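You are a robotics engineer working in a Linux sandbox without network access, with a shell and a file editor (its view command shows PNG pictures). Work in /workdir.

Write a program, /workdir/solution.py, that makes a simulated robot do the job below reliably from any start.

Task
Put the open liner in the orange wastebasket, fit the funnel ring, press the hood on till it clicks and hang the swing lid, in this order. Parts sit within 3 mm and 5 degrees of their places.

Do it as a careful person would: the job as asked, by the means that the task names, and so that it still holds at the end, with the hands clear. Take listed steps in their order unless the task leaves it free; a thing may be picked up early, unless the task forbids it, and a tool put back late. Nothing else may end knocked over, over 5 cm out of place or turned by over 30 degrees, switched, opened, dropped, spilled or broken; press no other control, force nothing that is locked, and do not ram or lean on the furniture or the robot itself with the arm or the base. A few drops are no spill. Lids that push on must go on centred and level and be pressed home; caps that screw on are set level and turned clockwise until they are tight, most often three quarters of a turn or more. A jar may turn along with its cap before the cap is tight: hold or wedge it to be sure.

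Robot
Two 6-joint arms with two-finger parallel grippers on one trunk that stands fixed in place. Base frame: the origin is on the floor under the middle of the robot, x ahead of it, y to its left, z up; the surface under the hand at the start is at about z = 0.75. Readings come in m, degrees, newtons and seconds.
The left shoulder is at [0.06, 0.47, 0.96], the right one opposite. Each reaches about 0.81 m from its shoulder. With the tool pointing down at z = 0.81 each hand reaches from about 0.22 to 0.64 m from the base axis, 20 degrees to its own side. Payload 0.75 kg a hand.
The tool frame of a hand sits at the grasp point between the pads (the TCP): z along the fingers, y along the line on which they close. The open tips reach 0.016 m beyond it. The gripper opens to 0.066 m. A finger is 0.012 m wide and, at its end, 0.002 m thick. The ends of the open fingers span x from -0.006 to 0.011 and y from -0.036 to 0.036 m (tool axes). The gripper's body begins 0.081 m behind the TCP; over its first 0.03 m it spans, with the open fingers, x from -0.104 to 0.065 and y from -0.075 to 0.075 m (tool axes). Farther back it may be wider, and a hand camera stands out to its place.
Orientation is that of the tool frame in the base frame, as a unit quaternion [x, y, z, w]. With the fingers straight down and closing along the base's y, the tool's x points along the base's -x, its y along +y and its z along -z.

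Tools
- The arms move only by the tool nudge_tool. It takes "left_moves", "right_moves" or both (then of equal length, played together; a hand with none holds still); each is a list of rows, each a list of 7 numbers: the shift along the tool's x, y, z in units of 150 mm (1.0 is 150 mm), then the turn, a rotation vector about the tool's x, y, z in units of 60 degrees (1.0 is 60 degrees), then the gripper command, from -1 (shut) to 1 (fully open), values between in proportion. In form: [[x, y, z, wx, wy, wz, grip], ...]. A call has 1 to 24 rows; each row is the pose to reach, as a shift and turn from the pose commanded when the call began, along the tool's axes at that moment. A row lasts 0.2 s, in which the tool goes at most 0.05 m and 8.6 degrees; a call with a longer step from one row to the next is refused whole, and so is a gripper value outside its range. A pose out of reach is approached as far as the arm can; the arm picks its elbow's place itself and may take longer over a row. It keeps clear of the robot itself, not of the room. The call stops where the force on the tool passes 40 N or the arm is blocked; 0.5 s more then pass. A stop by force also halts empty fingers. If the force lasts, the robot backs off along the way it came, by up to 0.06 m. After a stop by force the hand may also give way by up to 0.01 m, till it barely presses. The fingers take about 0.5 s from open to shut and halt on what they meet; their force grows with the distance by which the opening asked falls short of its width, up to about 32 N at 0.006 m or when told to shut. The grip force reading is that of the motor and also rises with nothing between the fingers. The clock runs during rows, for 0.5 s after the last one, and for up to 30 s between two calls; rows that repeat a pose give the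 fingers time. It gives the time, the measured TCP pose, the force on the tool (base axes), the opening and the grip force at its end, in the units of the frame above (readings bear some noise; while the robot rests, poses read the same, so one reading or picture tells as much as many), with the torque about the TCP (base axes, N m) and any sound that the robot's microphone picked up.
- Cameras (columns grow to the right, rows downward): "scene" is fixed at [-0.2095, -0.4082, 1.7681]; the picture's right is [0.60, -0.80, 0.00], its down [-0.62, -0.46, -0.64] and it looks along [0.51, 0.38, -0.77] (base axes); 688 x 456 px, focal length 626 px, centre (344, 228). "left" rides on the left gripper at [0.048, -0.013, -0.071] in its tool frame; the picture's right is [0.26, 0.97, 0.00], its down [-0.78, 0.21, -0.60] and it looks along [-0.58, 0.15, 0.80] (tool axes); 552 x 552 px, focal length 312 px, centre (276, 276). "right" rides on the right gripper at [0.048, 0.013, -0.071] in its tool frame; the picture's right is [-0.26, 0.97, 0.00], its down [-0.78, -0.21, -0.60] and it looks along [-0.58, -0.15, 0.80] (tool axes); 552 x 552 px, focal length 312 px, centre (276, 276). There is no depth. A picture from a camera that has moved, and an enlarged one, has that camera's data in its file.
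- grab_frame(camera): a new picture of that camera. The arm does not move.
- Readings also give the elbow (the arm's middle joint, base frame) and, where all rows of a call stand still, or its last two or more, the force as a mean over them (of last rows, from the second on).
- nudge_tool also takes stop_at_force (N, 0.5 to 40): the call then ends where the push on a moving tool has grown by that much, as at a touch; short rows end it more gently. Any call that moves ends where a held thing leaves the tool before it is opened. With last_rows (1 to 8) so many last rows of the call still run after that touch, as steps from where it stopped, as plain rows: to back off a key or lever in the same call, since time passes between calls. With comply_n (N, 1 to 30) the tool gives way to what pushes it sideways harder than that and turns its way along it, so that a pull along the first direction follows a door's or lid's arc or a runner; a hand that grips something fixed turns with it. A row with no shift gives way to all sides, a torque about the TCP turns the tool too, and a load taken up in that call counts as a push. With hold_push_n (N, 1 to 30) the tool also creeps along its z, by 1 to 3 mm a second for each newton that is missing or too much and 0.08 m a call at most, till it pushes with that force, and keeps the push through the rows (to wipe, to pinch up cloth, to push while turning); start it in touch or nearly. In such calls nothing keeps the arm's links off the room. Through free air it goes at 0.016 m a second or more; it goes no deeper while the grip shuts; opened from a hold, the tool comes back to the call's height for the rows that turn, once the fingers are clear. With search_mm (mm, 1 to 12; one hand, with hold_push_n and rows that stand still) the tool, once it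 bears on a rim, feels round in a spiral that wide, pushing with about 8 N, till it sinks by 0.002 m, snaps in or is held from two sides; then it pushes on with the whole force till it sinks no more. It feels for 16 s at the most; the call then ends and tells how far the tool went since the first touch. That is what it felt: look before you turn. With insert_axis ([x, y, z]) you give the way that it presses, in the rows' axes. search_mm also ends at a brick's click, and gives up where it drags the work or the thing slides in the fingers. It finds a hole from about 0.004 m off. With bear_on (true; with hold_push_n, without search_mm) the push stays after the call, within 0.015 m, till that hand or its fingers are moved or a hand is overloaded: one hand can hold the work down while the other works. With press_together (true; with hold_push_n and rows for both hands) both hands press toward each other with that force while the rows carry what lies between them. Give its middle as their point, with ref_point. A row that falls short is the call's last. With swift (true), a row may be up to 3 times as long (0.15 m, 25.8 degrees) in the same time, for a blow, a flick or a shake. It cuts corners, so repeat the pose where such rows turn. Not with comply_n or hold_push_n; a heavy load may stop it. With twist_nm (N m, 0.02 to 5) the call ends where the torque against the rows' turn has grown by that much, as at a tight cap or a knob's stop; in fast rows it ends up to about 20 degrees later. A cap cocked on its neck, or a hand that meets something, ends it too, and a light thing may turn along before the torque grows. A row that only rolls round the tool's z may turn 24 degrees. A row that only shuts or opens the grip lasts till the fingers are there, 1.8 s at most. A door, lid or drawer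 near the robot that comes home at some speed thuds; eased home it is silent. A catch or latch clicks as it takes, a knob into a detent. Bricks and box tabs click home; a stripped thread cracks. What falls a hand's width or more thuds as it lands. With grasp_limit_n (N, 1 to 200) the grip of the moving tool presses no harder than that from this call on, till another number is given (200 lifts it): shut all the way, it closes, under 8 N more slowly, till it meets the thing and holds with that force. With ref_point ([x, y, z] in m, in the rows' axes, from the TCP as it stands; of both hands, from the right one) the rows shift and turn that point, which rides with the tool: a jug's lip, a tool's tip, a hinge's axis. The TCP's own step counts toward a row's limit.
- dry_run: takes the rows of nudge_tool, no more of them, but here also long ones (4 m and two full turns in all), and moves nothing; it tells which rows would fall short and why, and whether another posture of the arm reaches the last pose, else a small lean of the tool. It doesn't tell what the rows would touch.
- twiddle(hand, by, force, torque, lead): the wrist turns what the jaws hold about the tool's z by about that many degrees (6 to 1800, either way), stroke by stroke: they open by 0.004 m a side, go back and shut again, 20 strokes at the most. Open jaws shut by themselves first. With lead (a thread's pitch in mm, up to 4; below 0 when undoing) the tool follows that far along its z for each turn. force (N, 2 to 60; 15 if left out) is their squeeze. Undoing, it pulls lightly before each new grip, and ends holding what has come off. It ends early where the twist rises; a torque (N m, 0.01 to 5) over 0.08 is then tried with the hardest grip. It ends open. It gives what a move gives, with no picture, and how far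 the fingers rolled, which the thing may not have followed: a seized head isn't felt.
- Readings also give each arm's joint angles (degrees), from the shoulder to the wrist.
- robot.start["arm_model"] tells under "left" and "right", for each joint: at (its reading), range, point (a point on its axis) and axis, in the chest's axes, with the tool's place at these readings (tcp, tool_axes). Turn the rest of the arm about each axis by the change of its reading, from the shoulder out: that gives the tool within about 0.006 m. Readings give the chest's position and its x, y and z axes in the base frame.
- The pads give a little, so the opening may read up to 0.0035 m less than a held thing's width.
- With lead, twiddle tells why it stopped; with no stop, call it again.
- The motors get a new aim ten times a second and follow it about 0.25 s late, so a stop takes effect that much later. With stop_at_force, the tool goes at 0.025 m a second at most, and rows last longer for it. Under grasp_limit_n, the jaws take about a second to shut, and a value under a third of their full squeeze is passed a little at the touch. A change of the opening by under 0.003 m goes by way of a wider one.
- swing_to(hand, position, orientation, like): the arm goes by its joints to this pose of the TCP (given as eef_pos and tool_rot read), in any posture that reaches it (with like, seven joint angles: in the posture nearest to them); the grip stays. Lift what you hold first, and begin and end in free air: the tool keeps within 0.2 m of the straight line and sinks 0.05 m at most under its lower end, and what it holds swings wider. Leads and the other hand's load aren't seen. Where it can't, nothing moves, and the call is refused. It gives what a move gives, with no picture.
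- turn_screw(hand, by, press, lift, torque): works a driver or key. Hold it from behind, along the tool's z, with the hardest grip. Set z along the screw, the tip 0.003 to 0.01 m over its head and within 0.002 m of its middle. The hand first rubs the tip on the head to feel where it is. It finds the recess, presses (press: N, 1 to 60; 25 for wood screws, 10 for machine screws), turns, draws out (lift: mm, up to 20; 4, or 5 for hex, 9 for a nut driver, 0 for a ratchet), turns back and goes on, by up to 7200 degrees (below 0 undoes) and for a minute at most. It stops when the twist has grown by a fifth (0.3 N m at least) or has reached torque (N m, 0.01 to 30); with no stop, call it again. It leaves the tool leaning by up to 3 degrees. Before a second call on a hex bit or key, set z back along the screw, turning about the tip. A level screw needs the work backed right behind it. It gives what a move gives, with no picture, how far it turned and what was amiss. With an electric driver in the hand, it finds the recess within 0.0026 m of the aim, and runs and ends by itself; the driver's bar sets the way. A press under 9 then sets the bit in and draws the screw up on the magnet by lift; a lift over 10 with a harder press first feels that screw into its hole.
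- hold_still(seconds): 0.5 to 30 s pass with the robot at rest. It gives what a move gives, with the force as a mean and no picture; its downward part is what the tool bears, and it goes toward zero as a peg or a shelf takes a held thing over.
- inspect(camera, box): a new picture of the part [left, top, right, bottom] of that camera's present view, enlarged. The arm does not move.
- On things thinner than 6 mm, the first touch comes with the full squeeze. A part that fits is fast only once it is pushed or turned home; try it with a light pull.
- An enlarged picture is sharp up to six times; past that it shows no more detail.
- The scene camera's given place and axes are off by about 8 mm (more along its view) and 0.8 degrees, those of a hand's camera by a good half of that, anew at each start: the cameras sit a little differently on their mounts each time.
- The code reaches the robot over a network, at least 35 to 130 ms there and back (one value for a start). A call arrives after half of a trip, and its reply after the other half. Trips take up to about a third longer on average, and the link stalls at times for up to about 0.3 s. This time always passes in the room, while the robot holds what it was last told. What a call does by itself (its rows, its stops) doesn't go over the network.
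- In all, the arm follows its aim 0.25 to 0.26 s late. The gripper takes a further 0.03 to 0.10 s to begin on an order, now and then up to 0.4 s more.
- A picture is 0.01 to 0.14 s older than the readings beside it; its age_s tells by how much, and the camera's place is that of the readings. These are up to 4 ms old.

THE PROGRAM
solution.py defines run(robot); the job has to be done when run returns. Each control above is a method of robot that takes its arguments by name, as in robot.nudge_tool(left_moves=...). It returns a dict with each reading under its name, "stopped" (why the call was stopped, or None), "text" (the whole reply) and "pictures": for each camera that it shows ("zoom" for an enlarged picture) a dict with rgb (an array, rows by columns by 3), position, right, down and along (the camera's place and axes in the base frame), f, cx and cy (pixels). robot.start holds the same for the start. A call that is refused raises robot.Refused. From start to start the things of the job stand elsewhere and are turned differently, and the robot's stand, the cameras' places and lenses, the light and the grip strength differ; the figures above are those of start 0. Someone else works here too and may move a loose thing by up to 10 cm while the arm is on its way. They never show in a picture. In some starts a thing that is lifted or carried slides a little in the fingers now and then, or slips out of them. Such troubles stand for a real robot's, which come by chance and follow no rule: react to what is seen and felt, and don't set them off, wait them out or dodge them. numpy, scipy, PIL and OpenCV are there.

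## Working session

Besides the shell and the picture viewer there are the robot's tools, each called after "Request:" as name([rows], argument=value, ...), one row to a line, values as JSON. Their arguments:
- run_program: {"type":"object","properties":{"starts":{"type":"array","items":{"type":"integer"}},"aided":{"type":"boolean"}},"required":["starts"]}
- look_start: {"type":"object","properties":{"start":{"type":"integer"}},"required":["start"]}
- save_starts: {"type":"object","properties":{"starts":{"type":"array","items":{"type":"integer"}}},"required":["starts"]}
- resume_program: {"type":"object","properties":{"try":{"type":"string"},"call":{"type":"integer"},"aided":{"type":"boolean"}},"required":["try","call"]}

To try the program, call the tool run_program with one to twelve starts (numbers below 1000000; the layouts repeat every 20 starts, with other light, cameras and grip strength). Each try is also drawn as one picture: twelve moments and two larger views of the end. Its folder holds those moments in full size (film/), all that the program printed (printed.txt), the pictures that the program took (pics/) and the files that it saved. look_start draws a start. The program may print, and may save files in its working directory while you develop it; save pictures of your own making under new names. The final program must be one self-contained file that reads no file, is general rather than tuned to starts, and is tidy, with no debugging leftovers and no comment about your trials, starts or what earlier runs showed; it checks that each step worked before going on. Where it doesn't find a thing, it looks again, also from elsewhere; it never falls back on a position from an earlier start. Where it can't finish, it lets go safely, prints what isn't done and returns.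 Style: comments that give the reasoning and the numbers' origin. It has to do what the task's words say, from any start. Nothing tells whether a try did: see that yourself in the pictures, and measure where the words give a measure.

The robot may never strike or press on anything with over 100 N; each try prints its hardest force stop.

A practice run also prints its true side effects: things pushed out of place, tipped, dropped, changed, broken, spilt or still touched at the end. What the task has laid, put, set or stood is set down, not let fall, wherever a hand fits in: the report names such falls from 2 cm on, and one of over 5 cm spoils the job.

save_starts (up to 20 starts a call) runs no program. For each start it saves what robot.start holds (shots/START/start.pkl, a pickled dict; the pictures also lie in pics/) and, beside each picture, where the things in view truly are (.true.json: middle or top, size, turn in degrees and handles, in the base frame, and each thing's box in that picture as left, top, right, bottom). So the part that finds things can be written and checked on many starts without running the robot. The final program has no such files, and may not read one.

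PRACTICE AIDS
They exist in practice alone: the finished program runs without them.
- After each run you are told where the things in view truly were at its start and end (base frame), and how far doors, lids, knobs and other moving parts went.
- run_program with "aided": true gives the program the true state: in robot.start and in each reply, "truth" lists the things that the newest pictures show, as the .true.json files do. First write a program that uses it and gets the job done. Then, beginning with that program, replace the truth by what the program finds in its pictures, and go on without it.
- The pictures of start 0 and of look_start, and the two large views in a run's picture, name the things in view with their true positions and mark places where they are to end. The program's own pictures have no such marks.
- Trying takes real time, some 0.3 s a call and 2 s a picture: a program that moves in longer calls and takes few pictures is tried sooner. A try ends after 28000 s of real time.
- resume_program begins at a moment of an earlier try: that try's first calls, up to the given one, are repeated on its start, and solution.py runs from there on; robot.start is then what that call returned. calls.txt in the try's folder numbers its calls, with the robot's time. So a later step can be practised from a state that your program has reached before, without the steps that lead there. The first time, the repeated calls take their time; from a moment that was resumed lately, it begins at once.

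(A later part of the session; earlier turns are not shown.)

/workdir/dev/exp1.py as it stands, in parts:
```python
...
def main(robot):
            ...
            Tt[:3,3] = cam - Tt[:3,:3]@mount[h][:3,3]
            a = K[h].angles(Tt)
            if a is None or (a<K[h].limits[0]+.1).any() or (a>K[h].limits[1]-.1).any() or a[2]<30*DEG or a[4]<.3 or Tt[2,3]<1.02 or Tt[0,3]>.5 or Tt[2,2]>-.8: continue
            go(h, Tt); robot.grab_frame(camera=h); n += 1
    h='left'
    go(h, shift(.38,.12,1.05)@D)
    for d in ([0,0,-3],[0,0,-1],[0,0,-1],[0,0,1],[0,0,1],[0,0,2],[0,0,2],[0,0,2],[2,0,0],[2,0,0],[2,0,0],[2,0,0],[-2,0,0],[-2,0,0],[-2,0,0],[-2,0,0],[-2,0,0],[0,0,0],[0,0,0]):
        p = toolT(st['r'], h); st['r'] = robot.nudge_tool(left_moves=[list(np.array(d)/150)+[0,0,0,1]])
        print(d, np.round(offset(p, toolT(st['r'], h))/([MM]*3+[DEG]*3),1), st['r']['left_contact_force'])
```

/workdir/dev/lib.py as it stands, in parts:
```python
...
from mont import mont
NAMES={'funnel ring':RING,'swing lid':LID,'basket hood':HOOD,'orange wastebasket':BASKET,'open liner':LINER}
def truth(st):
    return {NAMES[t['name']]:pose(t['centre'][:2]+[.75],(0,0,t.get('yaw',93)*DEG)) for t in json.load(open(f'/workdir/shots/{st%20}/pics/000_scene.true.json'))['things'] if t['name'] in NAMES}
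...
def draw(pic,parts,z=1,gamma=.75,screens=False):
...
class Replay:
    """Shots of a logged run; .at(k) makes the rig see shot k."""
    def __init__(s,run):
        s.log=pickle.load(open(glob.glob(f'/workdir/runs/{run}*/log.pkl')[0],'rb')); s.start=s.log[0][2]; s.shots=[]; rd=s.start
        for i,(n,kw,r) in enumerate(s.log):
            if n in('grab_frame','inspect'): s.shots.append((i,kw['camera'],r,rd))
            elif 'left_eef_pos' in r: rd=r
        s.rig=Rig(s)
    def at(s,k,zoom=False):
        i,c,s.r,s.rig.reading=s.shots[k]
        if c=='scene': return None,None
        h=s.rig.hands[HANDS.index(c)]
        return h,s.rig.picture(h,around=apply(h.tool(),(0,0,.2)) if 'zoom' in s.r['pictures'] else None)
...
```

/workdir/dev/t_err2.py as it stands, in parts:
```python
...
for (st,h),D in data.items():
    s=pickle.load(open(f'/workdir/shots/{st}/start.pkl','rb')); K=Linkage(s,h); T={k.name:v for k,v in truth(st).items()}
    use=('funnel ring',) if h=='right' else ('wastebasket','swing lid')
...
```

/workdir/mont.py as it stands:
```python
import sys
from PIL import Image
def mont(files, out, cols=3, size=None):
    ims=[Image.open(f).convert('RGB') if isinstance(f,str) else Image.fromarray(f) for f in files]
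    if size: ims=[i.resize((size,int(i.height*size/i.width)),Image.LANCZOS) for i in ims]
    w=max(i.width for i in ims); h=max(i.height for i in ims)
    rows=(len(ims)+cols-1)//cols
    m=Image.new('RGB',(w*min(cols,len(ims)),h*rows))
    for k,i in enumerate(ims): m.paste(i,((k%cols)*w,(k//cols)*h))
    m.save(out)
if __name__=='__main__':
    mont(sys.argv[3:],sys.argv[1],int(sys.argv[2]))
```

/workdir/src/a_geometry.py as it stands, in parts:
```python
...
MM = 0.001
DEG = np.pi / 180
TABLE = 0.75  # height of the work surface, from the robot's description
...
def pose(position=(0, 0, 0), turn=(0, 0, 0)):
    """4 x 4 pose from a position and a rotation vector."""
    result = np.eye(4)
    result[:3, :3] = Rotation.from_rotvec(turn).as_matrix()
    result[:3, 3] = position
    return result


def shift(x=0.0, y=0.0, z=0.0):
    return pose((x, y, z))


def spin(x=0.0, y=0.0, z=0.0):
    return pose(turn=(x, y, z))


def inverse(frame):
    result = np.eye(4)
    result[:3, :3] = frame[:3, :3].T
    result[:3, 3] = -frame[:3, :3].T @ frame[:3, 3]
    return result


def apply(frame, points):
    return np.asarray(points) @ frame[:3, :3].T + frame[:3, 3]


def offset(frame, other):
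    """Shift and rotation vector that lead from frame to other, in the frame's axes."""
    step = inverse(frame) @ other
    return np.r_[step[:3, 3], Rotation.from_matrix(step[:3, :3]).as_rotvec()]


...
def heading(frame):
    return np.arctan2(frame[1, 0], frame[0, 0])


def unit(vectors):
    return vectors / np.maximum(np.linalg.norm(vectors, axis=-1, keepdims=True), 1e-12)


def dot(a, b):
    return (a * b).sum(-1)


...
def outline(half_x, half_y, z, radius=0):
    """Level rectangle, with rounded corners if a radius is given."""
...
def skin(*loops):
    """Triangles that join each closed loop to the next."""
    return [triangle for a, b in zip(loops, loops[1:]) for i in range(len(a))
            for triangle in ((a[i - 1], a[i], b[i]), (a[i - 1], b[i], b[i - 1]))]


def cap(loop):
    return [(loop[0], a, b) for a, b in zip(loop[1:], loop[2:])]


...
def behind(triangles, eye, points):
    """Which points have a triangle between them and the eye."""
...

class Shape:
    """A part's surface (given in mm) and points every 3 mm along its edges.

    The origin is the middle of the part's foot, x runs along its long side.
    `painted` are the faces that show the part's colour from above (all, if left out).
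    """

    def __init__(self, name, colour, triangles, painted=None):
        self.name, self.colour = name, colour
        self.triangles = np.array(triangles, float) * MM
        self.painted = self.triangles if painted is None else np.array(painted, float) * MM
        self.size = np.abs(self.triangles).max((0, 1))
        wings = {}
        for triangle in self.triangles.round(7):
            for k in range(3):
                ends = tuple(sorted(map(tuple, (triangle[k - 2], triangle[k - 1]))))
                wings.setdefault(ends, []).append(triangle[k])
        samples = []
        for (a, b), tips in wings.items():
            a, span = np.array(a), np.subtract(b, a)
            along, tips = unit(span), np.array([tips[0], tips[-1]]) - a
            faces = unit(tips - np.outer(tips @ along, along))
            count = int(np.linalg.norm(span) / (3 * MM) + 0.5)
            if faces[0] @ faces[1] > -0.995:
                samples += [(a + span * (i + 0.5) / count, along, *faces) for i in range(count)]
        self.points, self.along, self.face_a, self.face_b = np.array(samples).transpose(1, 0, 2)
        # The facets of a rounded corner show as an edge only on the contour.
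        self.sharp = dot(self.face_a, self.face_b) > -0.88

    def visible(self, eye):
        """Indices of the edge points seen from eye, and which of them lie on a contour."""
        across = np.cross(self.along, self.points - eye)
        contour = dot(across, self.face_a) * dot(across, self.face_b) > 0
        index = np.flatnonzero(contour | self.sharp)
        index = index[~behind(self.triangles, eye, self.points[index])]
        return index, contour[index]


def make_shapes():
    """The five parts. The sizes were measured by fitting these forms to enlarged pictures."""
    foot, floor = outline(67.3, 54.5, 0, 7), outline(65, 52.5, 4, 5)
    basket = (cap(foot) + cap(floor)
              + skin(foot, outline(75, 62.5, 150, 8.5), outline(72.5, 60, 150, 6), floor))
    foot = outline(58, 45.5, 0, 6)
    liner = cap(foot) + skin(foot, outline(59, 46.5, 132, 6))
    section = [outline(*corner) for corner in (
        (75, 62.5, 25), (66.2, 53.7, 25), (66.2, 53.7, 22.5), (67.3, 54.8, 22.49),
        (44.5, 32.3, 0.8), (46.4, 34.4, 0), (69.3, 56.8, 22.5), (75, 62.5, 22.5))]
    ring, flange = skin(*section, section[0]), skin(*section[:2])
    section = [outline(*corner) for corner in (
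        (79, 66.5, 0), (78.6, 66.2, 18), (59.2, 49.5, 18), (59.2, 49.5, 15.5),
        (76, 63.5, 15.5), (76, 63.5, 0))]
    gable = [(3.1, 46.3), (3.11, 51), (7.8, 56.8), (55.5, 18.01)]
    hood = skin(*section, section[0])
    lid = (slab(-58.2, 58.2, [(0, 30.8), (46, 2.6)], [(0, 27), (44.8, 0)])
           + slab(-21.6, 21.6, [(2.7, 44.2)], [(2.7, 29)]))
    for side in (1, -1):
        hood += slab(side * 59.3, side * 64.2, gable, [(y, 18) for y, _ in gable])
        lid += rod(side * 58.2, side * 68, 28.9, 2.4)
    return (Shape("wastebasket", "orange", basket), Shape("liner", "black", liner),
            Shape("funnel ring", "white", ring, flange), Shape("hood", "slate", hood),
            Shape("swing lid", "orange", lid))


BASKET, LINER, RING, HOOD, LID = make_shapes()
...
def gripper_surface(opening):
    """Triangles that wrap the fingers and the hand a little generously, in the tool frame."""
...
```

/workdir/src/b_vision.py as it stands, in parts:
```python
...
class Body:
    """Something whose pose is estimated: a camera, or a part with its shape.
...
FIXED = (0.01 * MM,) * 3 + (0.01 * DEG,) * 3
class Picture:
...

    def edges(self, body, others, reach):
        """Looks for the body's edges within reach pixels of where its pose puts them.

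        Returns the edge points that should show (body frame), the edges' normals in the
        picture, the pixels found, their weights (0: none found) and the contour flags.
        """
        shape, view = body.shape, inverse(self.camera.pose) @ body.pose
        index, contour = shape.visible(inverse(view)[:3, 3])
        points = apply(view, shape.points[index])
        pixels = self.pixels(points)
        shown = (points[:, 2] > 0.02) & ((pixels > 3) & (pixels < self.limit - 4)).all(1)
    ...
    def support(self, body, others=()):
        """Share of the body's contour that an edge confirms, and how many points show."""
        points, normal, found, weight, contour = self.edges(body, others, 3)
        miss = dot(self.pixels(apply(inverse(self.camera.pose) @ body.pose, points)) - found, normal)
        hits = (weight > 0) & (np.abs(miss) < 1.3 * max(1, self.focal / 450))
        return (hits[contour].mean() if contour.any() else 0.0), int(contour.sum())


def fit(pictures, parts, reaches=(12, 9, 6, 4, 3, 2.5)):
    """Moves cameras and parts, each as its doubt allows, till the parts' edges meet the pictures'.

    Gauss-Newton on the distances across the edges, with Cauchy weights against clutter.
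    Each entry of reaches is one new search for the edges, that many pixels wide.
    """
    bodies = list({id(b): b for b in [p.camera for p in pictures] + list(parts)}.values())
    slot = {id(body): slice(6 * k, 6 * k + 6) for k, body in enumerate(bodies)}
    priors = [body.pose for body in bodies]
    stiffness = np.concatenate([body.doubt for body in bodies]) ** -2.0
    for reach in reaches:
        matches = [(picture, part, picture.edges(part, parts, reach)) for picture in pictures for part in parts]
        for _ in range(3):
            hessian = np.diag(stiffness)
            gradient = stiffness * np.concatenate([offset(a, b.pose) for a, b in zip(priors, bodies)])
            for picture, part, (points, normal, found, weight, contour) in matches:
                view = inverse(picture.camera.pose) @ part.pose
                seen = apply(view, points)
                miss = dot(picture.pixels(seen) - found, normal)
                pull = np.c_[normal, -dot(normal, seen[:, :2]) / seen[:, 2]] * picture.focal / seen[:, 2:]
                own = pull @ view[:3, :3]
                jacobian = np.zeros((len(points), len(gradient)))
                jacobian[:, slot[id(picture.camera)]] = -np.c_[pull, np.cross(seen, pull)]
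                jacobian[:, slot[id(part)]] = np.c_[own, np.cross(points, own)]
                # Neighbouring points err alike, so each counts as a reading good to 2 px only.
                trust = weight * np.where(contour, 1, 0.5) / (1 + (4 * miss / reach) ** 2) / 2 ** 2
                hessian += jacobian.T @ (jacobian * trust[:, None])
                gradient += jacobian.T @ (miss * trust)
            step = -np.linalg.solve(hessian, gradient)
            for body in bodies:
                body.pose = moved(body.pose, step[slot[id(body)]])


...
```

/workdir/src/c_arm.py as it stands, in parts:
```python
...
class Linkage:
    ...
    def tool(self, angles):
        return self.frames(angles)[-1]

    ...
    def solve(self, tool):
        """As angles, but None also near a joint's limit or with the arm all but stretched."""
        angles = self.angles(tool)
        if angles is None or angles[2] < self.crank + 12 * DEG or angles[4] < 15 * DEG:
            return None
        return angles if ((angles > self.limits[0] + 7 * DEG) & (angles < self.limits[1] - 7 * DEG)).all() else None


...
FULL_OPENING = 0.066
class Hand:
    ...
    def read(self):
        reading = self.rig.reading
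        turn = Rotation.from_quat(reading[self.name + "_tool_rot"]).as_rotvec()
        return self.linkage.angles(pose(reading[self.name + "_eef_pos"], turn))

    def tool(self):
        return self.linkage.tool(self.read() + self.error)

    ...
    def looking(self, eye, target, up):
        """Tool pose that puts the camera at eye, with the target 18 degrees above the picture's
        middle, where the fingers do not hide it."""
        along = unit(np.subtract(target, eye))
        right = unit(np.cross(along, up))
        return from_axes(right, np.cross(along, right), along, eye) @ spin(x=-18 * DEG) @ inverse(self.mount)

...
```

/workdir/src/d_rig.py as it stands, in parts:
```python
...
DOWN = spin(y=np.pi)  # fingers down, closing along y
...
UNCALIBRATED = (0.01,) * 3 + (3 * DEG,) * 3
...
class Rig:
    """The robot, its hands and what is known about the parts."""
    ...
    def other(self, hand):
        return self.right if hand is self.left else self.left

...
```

View /workdir/v/m.png

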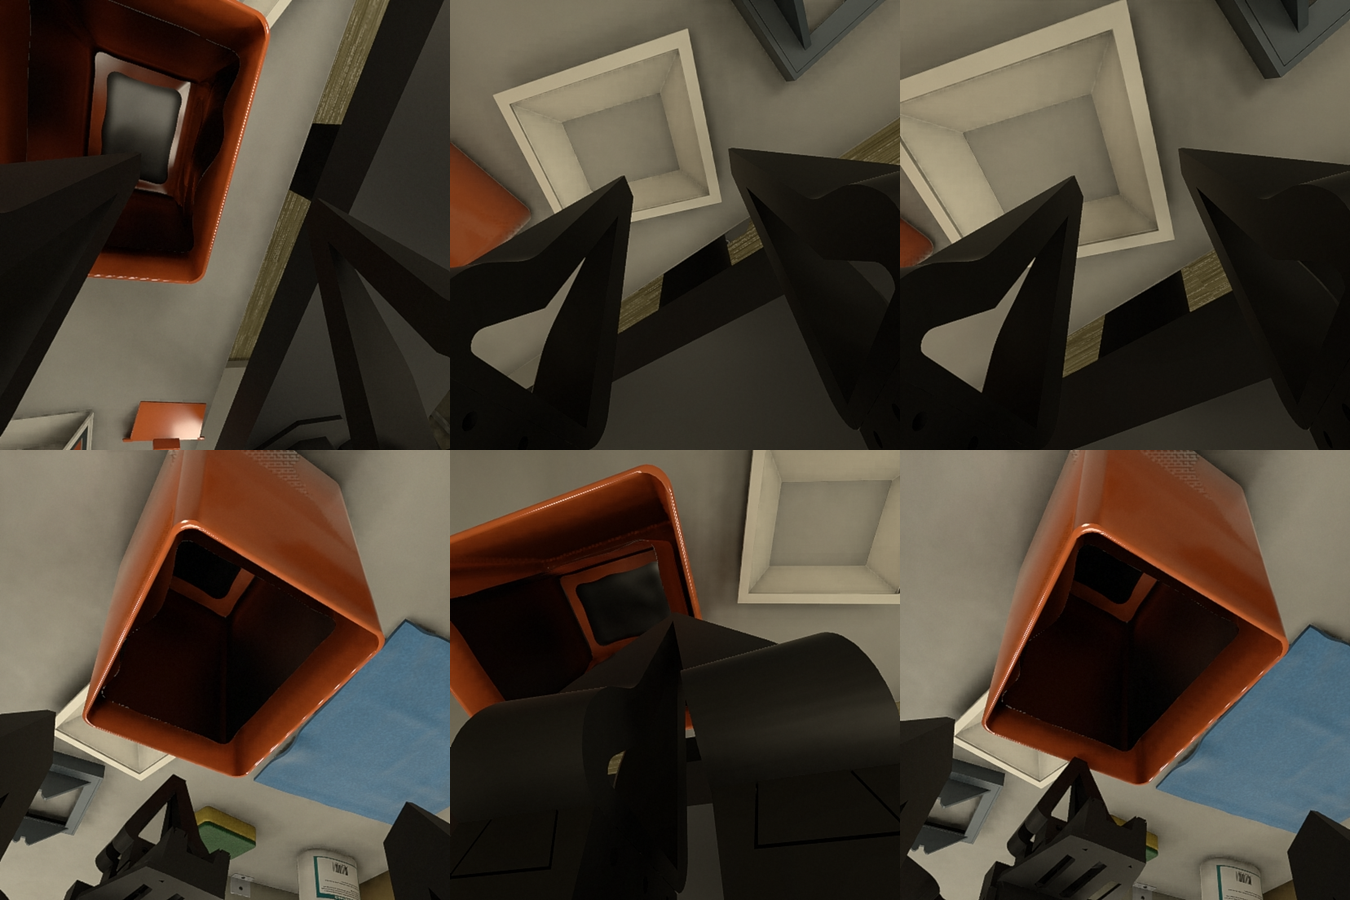

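```bash
cd /workdir/dev; python3 - <<'EOF'
from lib import *
R=Replay('011_start0')
for i,(n,kw,r) in enumerate(R.log):
    if 'heard' in r: print(i,n,r['heard'],r['left_eef_pos'],r['left_contact_force'],[(t['name'],t['centre'],t.get('tilt')) for t in r['truth'] if t['name'] in('basket hood','swing lid')], [(t['name'],t['centre'],t.get('tilt')) for t in R.log[i-1][2]['truth'] if t['name'] in('basket hood','swing lid')])
h,p=R.at(18)
p.camera.doubt=np.array(UNCALIBRATED)
b=Body(shift(.395,.02,.75)@spin(z=-90*DEG),FIXED,BASKET)
fit([p],[b],(30,20,14,11,8,6,4,3,2.5)); print(p.support(b),p.focal,offset(h.tool()@h.mount,p.camera.pose)/np.repeat([MM,DEG],3))
im=draw(p,[b],3)
mont([im[150:800,500:1150],im[650:1300,250:900]],'/workdir/v/m.png',2)
EOF
```

```text
204 nudge_tool snap [0.398, 0.0097, 0.964] [2.1, -3.4, 14.9] [('swing lid', [0.398, 0.012, 0.932], 2), ('basket hood', [0.397, 0.014, 0.916], 1)] [('swing lid', [0.398, 0.012, 0.933], 2), ('basket hood', [0.397, 0.014, 0.918], 1)]
(np.float64(0.9047619047619048), 315) 624.3 [-2.2087091   0.13267611 -0.32150341 -0.27850994 -0.22464071  0.58399716]
```

View /workdir/v/m.png

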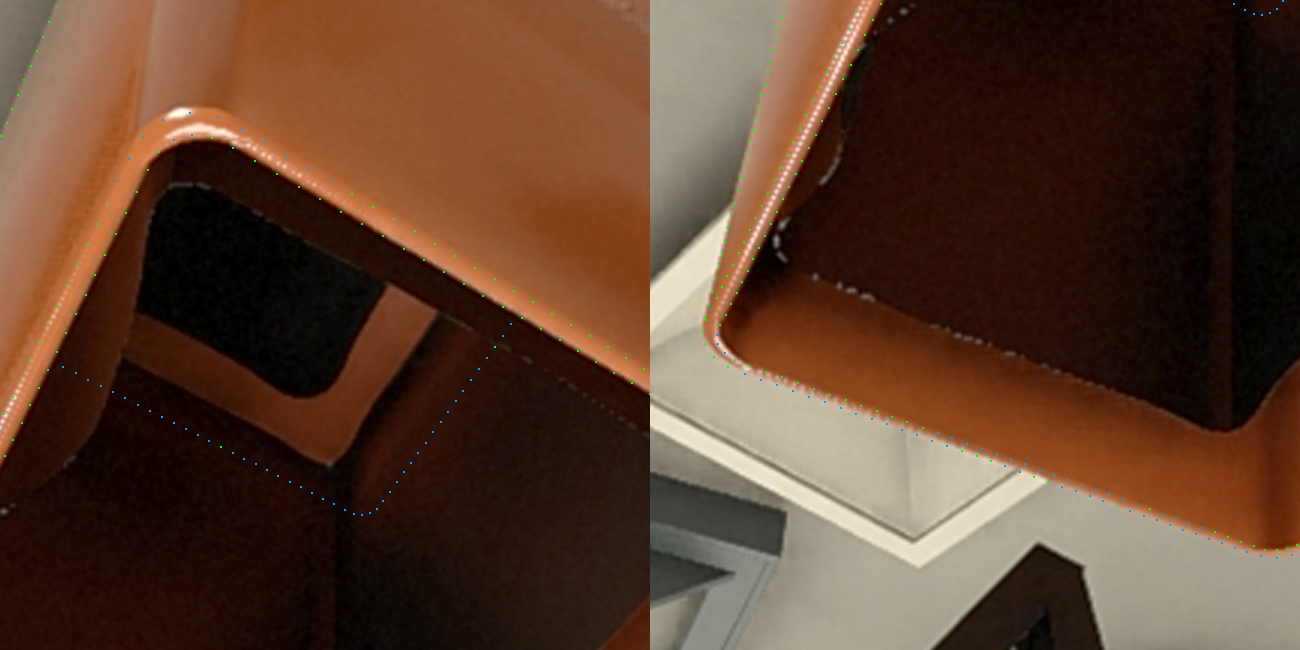

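```bash
cd /workdir; python3 - <<'EOF'
s=open('src/a_geometry.py').read()
a=s.index("class Shape:"); b=s.index("    def visible(")
s=s[:a]+'''class Shape:
    """A part's surface and points every 3 mm along its edges.

    The origin is the middle of the part's foot, x runs along its long side. `painted` are the
    faces that show the part's colour from above; `slack` is how far the real part may differ.
    """

    def __init__(self, name, colour, triangles, painted=None, slack=0.6 * MM):
        self.name, self.colour, self.slack = name, colour, slack
        self.triangles = triangles
        self.painted = triangles if painted is None else painted
        self.size = np.abs(triangles).max((0, 1))
        wings = {}
        for triangle in triangles.round(7):
            for k in range(3):
                ends = tuple(sorted(map(tuple, (triangle[k - 2], triangle[k - 1]))))
                wings.setdefault(ends, []).append(triangle[k])
        samples = []
        for (a, b), tips in wings.items():
            a, span = np.array(a), np.subtract(b, a)
            along, tips = unit(span), np.array([tips[0], tips[-1]]) - a
            faces = unit(tips - np.outer(tips @ along, along))
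            count = int(np.linalg.norm(span) / (3 * MM) + 0.5)
            if faces[0] @ faces[1] > -0.995:
                samples += [(a + span * (i + 0.5) / count, along, *faces) for i in range(count)]
        self.points, self.along, self.face_a, self.face_b = np.array(samples).transpose(1, 0, 2)
        # The facets of something rounded show as an edge only on the contour.
        self.sharp = dot(self.face_a, self.face_b) > -0.75

'''+s[b:]
s=s.replace('''    basket = (cap(foot) + cap(floor)
              + skin(foot, outline(75, 62.5, 150, 8.5), outline(72.5, 60, 150, 6), floor))
''','''    rim = [outline(73.75 + out, 61.25 + out, 148.75 + up, 7.25 + out)
           for out, up in 1.25 * np.array([(np.cos(a), np.sin(a)) for a in np.linspace(0, np.pi, 6)])]
    basket = cap(foot) + cap(floor) + skin(foot, *rim, floor)
''')
s=s.replace('''    return (Shape("wastebasket", "orange", basket), Shape("liner", "black", liner),
''','''    basket, liner, ring, flange, hood, lid = (np.array(faces) * MM for faces in (basket, liner, ring, flange, hood, lid))
    return (Shape("wastebasket", "orange", basket), Shape("liner", "black", liner, slack=1.8 * MM),
''').replace('"""The five parts. The sizes were','"""The five parts. The sizes (mm) were')
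open('src/a_geometry.py','w').write(s)

s=open('src/b_vision.py').read()
s=s.replace('''    def edges(self, body, others, reach):
        """Looks for the body's edges within reach pixels of where its pose puts them.
''','''    def grain(self, body):
        """The unit in which the body's edges are judged: a pixel, or more if it is close or enlarged."""
        shape = body.shape
        distance = np.linalg.norm(apply(body.pose, (0, 0, 0.8 * shape.size[2])) - self.camera.pose[:3, 3])
        return max(1.0, shape.slack * self.focal / distance / 1.3)

    def edges(self, body, others, reach):
        """Looks for the body's edges within reach pixels of where its pose puts them.
''')
s=s.replace('''self.edges(body, others, 3)
''','''self.edges(body, others, 3 * self.grain(body))
''').replace("1.3 * max(1, self.focal / 450))","1.3 * self.grain(body))")
s=s.replace('''        matches = [(picture, part, picture.edges(part, parts, reach)) for picture in pictures for part in parts]
''','''        matches = [(picture, part, picture.grain(part), picture.edges(part, parts, reach * picture.grain(part)))
                   for picture in pictures for part in parts]
''').replace("for picture, part, (points,","for picture, part, grain, (points,")
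s=s.replace('''                # Neighbouring points err alike, so each counts as a reading good to 2 px only.
                trust = weight * np.where(contour, 1, 0.5) / (1 + (4 * miss / reach) ** 2) / 2 ** 2
''','''                # Neighbouring points err alike, so each counts as a reading good to 2 grains only.
                trust = weight * np.where(contour, 1, 0.5) / (1 + (4 * miss / reach / grain) ** 2) / (2 * grain) ** 2
''').replace("that many pixels wide","that many grains wide")
open('src/b_vision.py','w').write(s)
EOF
cat > src/e_plan.py <<'EOF'


# ---------------------------------------------------------------- choosing grips and views

TIP = shift(3 * MM, 0, 16 * MM)  # middle of the fingers' end in the tool frame
# Points on the gripper's hull: the body as the robot's description gives it, camera and wrist.
HULL = np.array([(x, y, z) for x in (-0.104, -0.02, 0.065) for y in (-0.075, 0, 0.075) for z in (-0.081, -0.111)]
                + [(x, y, -0.036) for x in (-0.023, 0.021) for y in (-0.05, 0.05)]
                + [(0.06, 0, -0.06), (0, 0, -0.16), (0, 0, -0.21)])
# Heights of the parts' feet in the finished basket: its floor is 4 mm thick, the ring's 2.5 mm
# flange lies on the 150 mm rim, the hood's plate on the flange, and the pins in the notches.
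SEAT = {LINER: 4 * MM, RING: 127.5 * MM, HOOD: 137 * MM, LID: 156.8 * MM}
# Heights of the feet on the way: 3 cm over what is to be crossed, and 3 cm more for the liner,
# which hangs askew. The lid's eaves pass the hood's gables at 1.5 cm.
TRAVEL = {LINER: 0.96, RING: 0.93, HOOD: 0.93, LID: 0.96}

# A pinch: where the fingers' end goes (mm, part frame), the heading along which they close,
# the thickness between them (mm), and a cost for being less firm than the part's best.
Pinch = collections.namedtuple("Pinch", "point closing thickness cost")
PINCHES = {LINER: [Pinch((0, 46.5, 114), 90, 1.5, 0), Pinch((59, 0, 114), 0, 1.5, 1.5)],
           RING: [Pinch((x, 55, 17), 90, 11, abs(x) / 30) for x in (-30, 0, 30)]
           + [Pinch((67.5, y, 17), 0, 11, abs(y) / 25) for y in (-25, 0, 25)],
           HOOD: [Pinch((61.7, 0, 30), 0, 4.9, 0), Pinch((0, 58, 11.5), 90, 17, 3)],
           LID: [Pinch((0, 0, 32.5), 90, 5.4, 0), Pinch((0, 0, 33), 0, 43.2, 1.5)]}
# A plan: `grip` is the tool in the part's frame, `turn` the part's turn from source to goal.
Plan = collections.namedtuple("Plan", "hand shape pinch grip source goal turn cost")


def grips(shape):
    """Pinches, their tool poses in the part's frame and their leans, which keep the pads flat."""
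    for pinch, half, flip, lean in itertools.product(
            PINCHES[shape], (0, np.pi), (0, np.pi), np.arange(-56, 57, 8) * DEG):
        yield pinch, (spin(z=half) @ shift(*np.multiply(pinch.point, MM)) @ spin(z=(pinch.closing - 90) * DEG + flip)
                      @ DOWN @ spin(y=lean) @ inverse(TIP)), abs(lean)


def clearance(points, shape, frame):
    """Least distance of points from the box round a part."""
    local = apply(inverse(frame), points) - (0, 0, shape.size[2] / 2)
    return np.linalg.norm(np.maximum(np.abs(local) - shape.size * (1, 1, 0.5), 0), axis=1).min()


def raised(frame, height):
    """The pose with its origin at this height."""
    return shift(z=height - frame[2, 3]) @ frame


def carry_path(start, end, turn, height):
    """Poses of a part on its way from over start to over end. It turns late, away from the clutter."""
    start, end = raised(start, height), raised(end, height)
    return [shift(*(start[:3, 3] + (end - start)[:3, 3] * share)) @ spin(z=turn * share ** 1.5)
            @ shift(*-start[:3, 3]) @ start for share in np.linspace(0, 1, 13)]


def solve_path(hand, tools):
    """Joint angles along tool poses, or None if the arm cannot follow them without a jump."""
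    path = []
    for tool in tools:
        path.append(hand.linkage.solve(tool))
        if path[-1] is None or np.abs(path[-1] - path[-2:][0]).max() > 60 * DEG:
            return None
    return np.array(path)


def plan_transfer(hands, shape, source, target, obstacles):
    """Chooses hand, grip and turn for taking a part from source to target; None if there is no way."""
    options, height = [], TRAVEL[shape]
    for hand, (pinch, grip, lean) in itertools.product(hands, grips(shape)):
        pick = source @ grip
        ends = [hand.linkage.solve(tool) for tool in (pick, raised(source, height) @ grip)]
        if any(angles is None for angles in ends):
            continue
        hull = apply(pick, HULL)
        tips = apply(pick @ TIP, [(0, side * (pinch.thickness / 2 + 20) * MM, 0) for side in (-1, 1)])
        room = min([hull[:, 2].min() - TABLE] + [clearance(np.r_[hull, tips], *other) for other in obstacles])
        # The clutter is behind the parts, so the hand should not jut out beyond its part.
        jut = hull[:, 0].max() - apply(source, shape.points)[:, 0].max()
        for half in (0, np.pi):
            goal = target @ spin(z=half)
            over = hand.linkage.solve(raised(goal, height) @ grip)
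            if over is None or room < 8 * MM:
                continue
            stretch = min(angles[2] for angles in ends + [over])
            turn = (heading(goal) - heading(source) + np.pi) % (2 * np.pi) - np.pi
            cost = (pinch.cost + (lean / (20 * DEG)) ** 2 + max(0, 50 * DEG - stretch) / (8 * DEG)
                    + max(0, jut + 0.01) / 0.012 + max(0, 0.03 - room) / 0.007)
            options += [Plan(hand, shape, pinch, grip, source, goal, way, cost + abs(way) / (150 * DEG))
                        for way in (turn, turn - np.copysign(2 * np.pi, turn))]
    for plan in sorted(options, key=lambda plan: plan.cost):
        path = [source] + carry_path(source, plan.goal, plan.turn, height) + [plan.goal]
        if solve_path(plan.hand, [frame @ plan.grip for frame in path]) is not None:
            return plan
    return None


def arm_points(hand, angles):
    """Points on the gripper's hull and along the forearm."""
    frames = hand.linkage.frames(angles)
    return np.concatenate([apply(frames[5], HULL), apply(frames[5], [(0, -0.036, 0.016), (0, 0.036, 0.016)]),
                           np.linspace(frames[2][:3, 3], frames[4][:3, 3], 6)])


def plan_view(hand, bodies, target, distances, elevations, busy, screens, other_eye):
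    """The tool pose from which the hand's camera shows most of the bodies' contours.

    The hand keeps clear of the busy points; screens are triangles that hide things. A view at
    right angles to that from other_eye is preferred, since each camera judges depth poorly.
    """
    options = []
    for azimuth, elevation, distance, up in itertools.product(range(0, 360, 15), elevations, distances, (1, -1)):
        eye = (shift(*target) @ spin(z=azimuth * DEG) @ spin(y=-elevation * DEG) @ shift(x=distance))[:3, 3]
        tool = hand.looking(eye, target, (0, 0, up))
        angles = hand.linkage.solve(tool)
        if angles is None or abs(angles[3]) > 100 * DEG:
            continue
        points = arm_points(hand, angles)
        room = np.linalg.norm(points[:, None] - busy, axis=2).min()
        # Behind the basket stand tall things; in front of it nothing is higher than 0.97 m.
        if points[:, 2].min() < 0.99 or points[:, 0].max() > target[0] + 0.02 or room < 0.075:
            continue
        hiding = np.concatenate([*screens, apply(tool, gripper_surface(FULL_OPENING))])
        shares = []
        for body in bodies:
            index, contour = body.shape.visible(apply(inverse(body.pose), eye))
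            rim = apply(body.pose, body.shape.points[index[contour]][::4])
            seen = apply(inverse(tool @ hand.mount), rim)
            others = [apply(other.pose, other.shape.triangles) for other in bodies if other is not body]
            inside = (np.abs(seen[:, :2]) < 0.8 * seen[:, 2:]).all(1)
            shares.append((inside & ~behind(np.concatenate([hiding, *others]), eye, rim)).mean())
        square = np.linalg.norm(np.cross(unit(eye - target), unit(other_eye - target)))
        options.append((np.mean(np.log(np.add(shares, 0.05))) + 0.5 * square - 1.5 * distance
                        + 5 * min(room, 0.11) - 0.1 * abs(angles[3]), tool))
    return max(options, key=lambda option: option[0])[1] if options else None
EOF
sed -i '1i import collections' src/a_geometry.py
cat > dev/t_plan.py <<'EOF'
from lib import *
import time
class F: pass
def fake(st):
    r=F(); r.start=pickle.load(open(f'/workdir/shots/{st}/start.pkl','rb')); return Rig(r)
if __name__=='__main__':
  for st in range(20):
    rig=fake(st); T=truth(st); out=[]; t=time.time()
    for k,sh in enumerate((LINER,RING,HOOD,LID)):
        obst=[(o,T[o]) for o in (BASKET,)+(LINER,RING,HOOD,LID)[k+1:]]
        p=plan_transfer(rig.hands,sh,T[sh],T[BASKET]@shift(z=SEAT[sh]),obst)
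        out.append('%-28s'%('NONE' if p is None else '%s p%d l%2.0f t%4.0f c%.1f'%(p.hand.name[0],PINCHES[sh].index(p.pinch),np.arccos(-p.grip[2,2].clip(-1,1))/DEG,p.turn/DEG,p.cost)))
    print('%2d'%st,*out,'%.1fs'%(time.time()-t))
EOF
cd dev; python3 t_plan.py
```

```text
 0 l p0 l16 t  -3 c1.3          r p4 l16 t  26 c0.8          r p0 l 0 t-183 c2.6          l p1 l16 t -80 c5.1          0.4s
 1 l p0 l24 t  31 c1.6          r p5 l16 t 125 c3.3          r p0 l16 t 133 c1.5          l p0 l16 t  39 c4.4          0.3s
 2 l p0 l40 t  -3 c4.0          r p1 l 8 t  29 c0.4          r p0 l 8 t  24 c0.3          l p1 l40 t -82 c9.0          0.4s
 3 l p0 l56 t  66 c16.3         r p4 l 0 t -19 c0.1          r p0 l 8 t  32 c0.4          NONE                         0.3s
 4 l p1 l40 t -95 c8.2          r p4 l 0 t   0 c0.0          r p0 l 0 t  17 c0.1          l p0 l48 t  84 c11.9         0.4s
 5 l p0 l48 t  39 c7.1          r p1 l 0 t  12 c0.1          r p0 l16 t  51 c1.8          l p0 l40 t  34 c7.2          0.3s
 6 l p0 l48 t  18 c6.7          r p3 l24 t  14 c7.9          r p0 l56 t  35 c10.2         l p0 l48 t  15 c9.2          0.3s
 7 l p0 l40 t  -1 c4.7          r p1 l 0 t -46 c0.3          r p0 l 0 t  72 c0.5          l p0 l40 t   3 c7.4          0.4s
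 8 l p0 l24 t -25 c1.9          r p4 l 8 t  46 c0.9          r p0 l16 t  37 c1.4          l p0 l24 t-113 c3.0          0.4s
 9 l p0 l24 t-107 c2.2          r p1 l 8 t  77 c1.8          r p0 l16 t -23 c0.8          l p0 l24 t  59 c5.0          0.4s
10 l p0 l16 t-124 c3.2          r p1 l 0 t -11 c0.1          r p0 l16 t -17 c0.8          l p0 l16 t  53 c4.4          0.5s
11 l p0 l16 t  11 c0.7          r p4 l16 t  99 c1.3          r p0 l16 t  13 c0.7          l p0 l 8 t  11 c3.4          0.5s
12 l p1 l40 t -82 c7.7          r p4 l 0 t -13 c0.1          r p0 l 0 t  45 c0.3          l p1 l32 t-148 c7.0          0.4s
13 r p0 l32 t -82 c6.0          r p4 l 0 t -26 c0.2          r p0 l 0 t  32 c0.2          l p1 l40 t   9 c7.1          0.4s
14 l p1 l32 t -81 c5.2          r p1 l16 t 123 c1.6          r p0 l16 t 100 c2.9          l p0 l40 t  98 c9.1          0.5s
15 r p0 l40 t-107 c7.4          r p1 l 0 t -12 c0.1          r p0 l 0 t -69 c0.5          l p0 l48 t -98 c10.8         0.6s
16 l p0 l 0 t -37 c0.2          r p4 l 0 t  70 c0.5          r p0 l 0 t  50 c0.3          l p0 l 0 t  55 c0.9          0.7s
17 l p1 l32 t -73 c6.0          r p2 l32 t -54 c8.7          r p1 l32 t  89 c6.3          l p1 l24 t  21 c5.4          0.4s
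18 l p0 l48 t  72 c13.9         r p1 l16 t  98 c1.3          r p0 l16 t -18 c0.8          l p0 l48 t  67 c9.4          0.4s
19 l p0 l32 t -17 c2.7          r p1 l 0 t -65 c0.4          r p0 l 0 t 135 c0.9          l p1 l32 t -34 c4.3          0.4s
```

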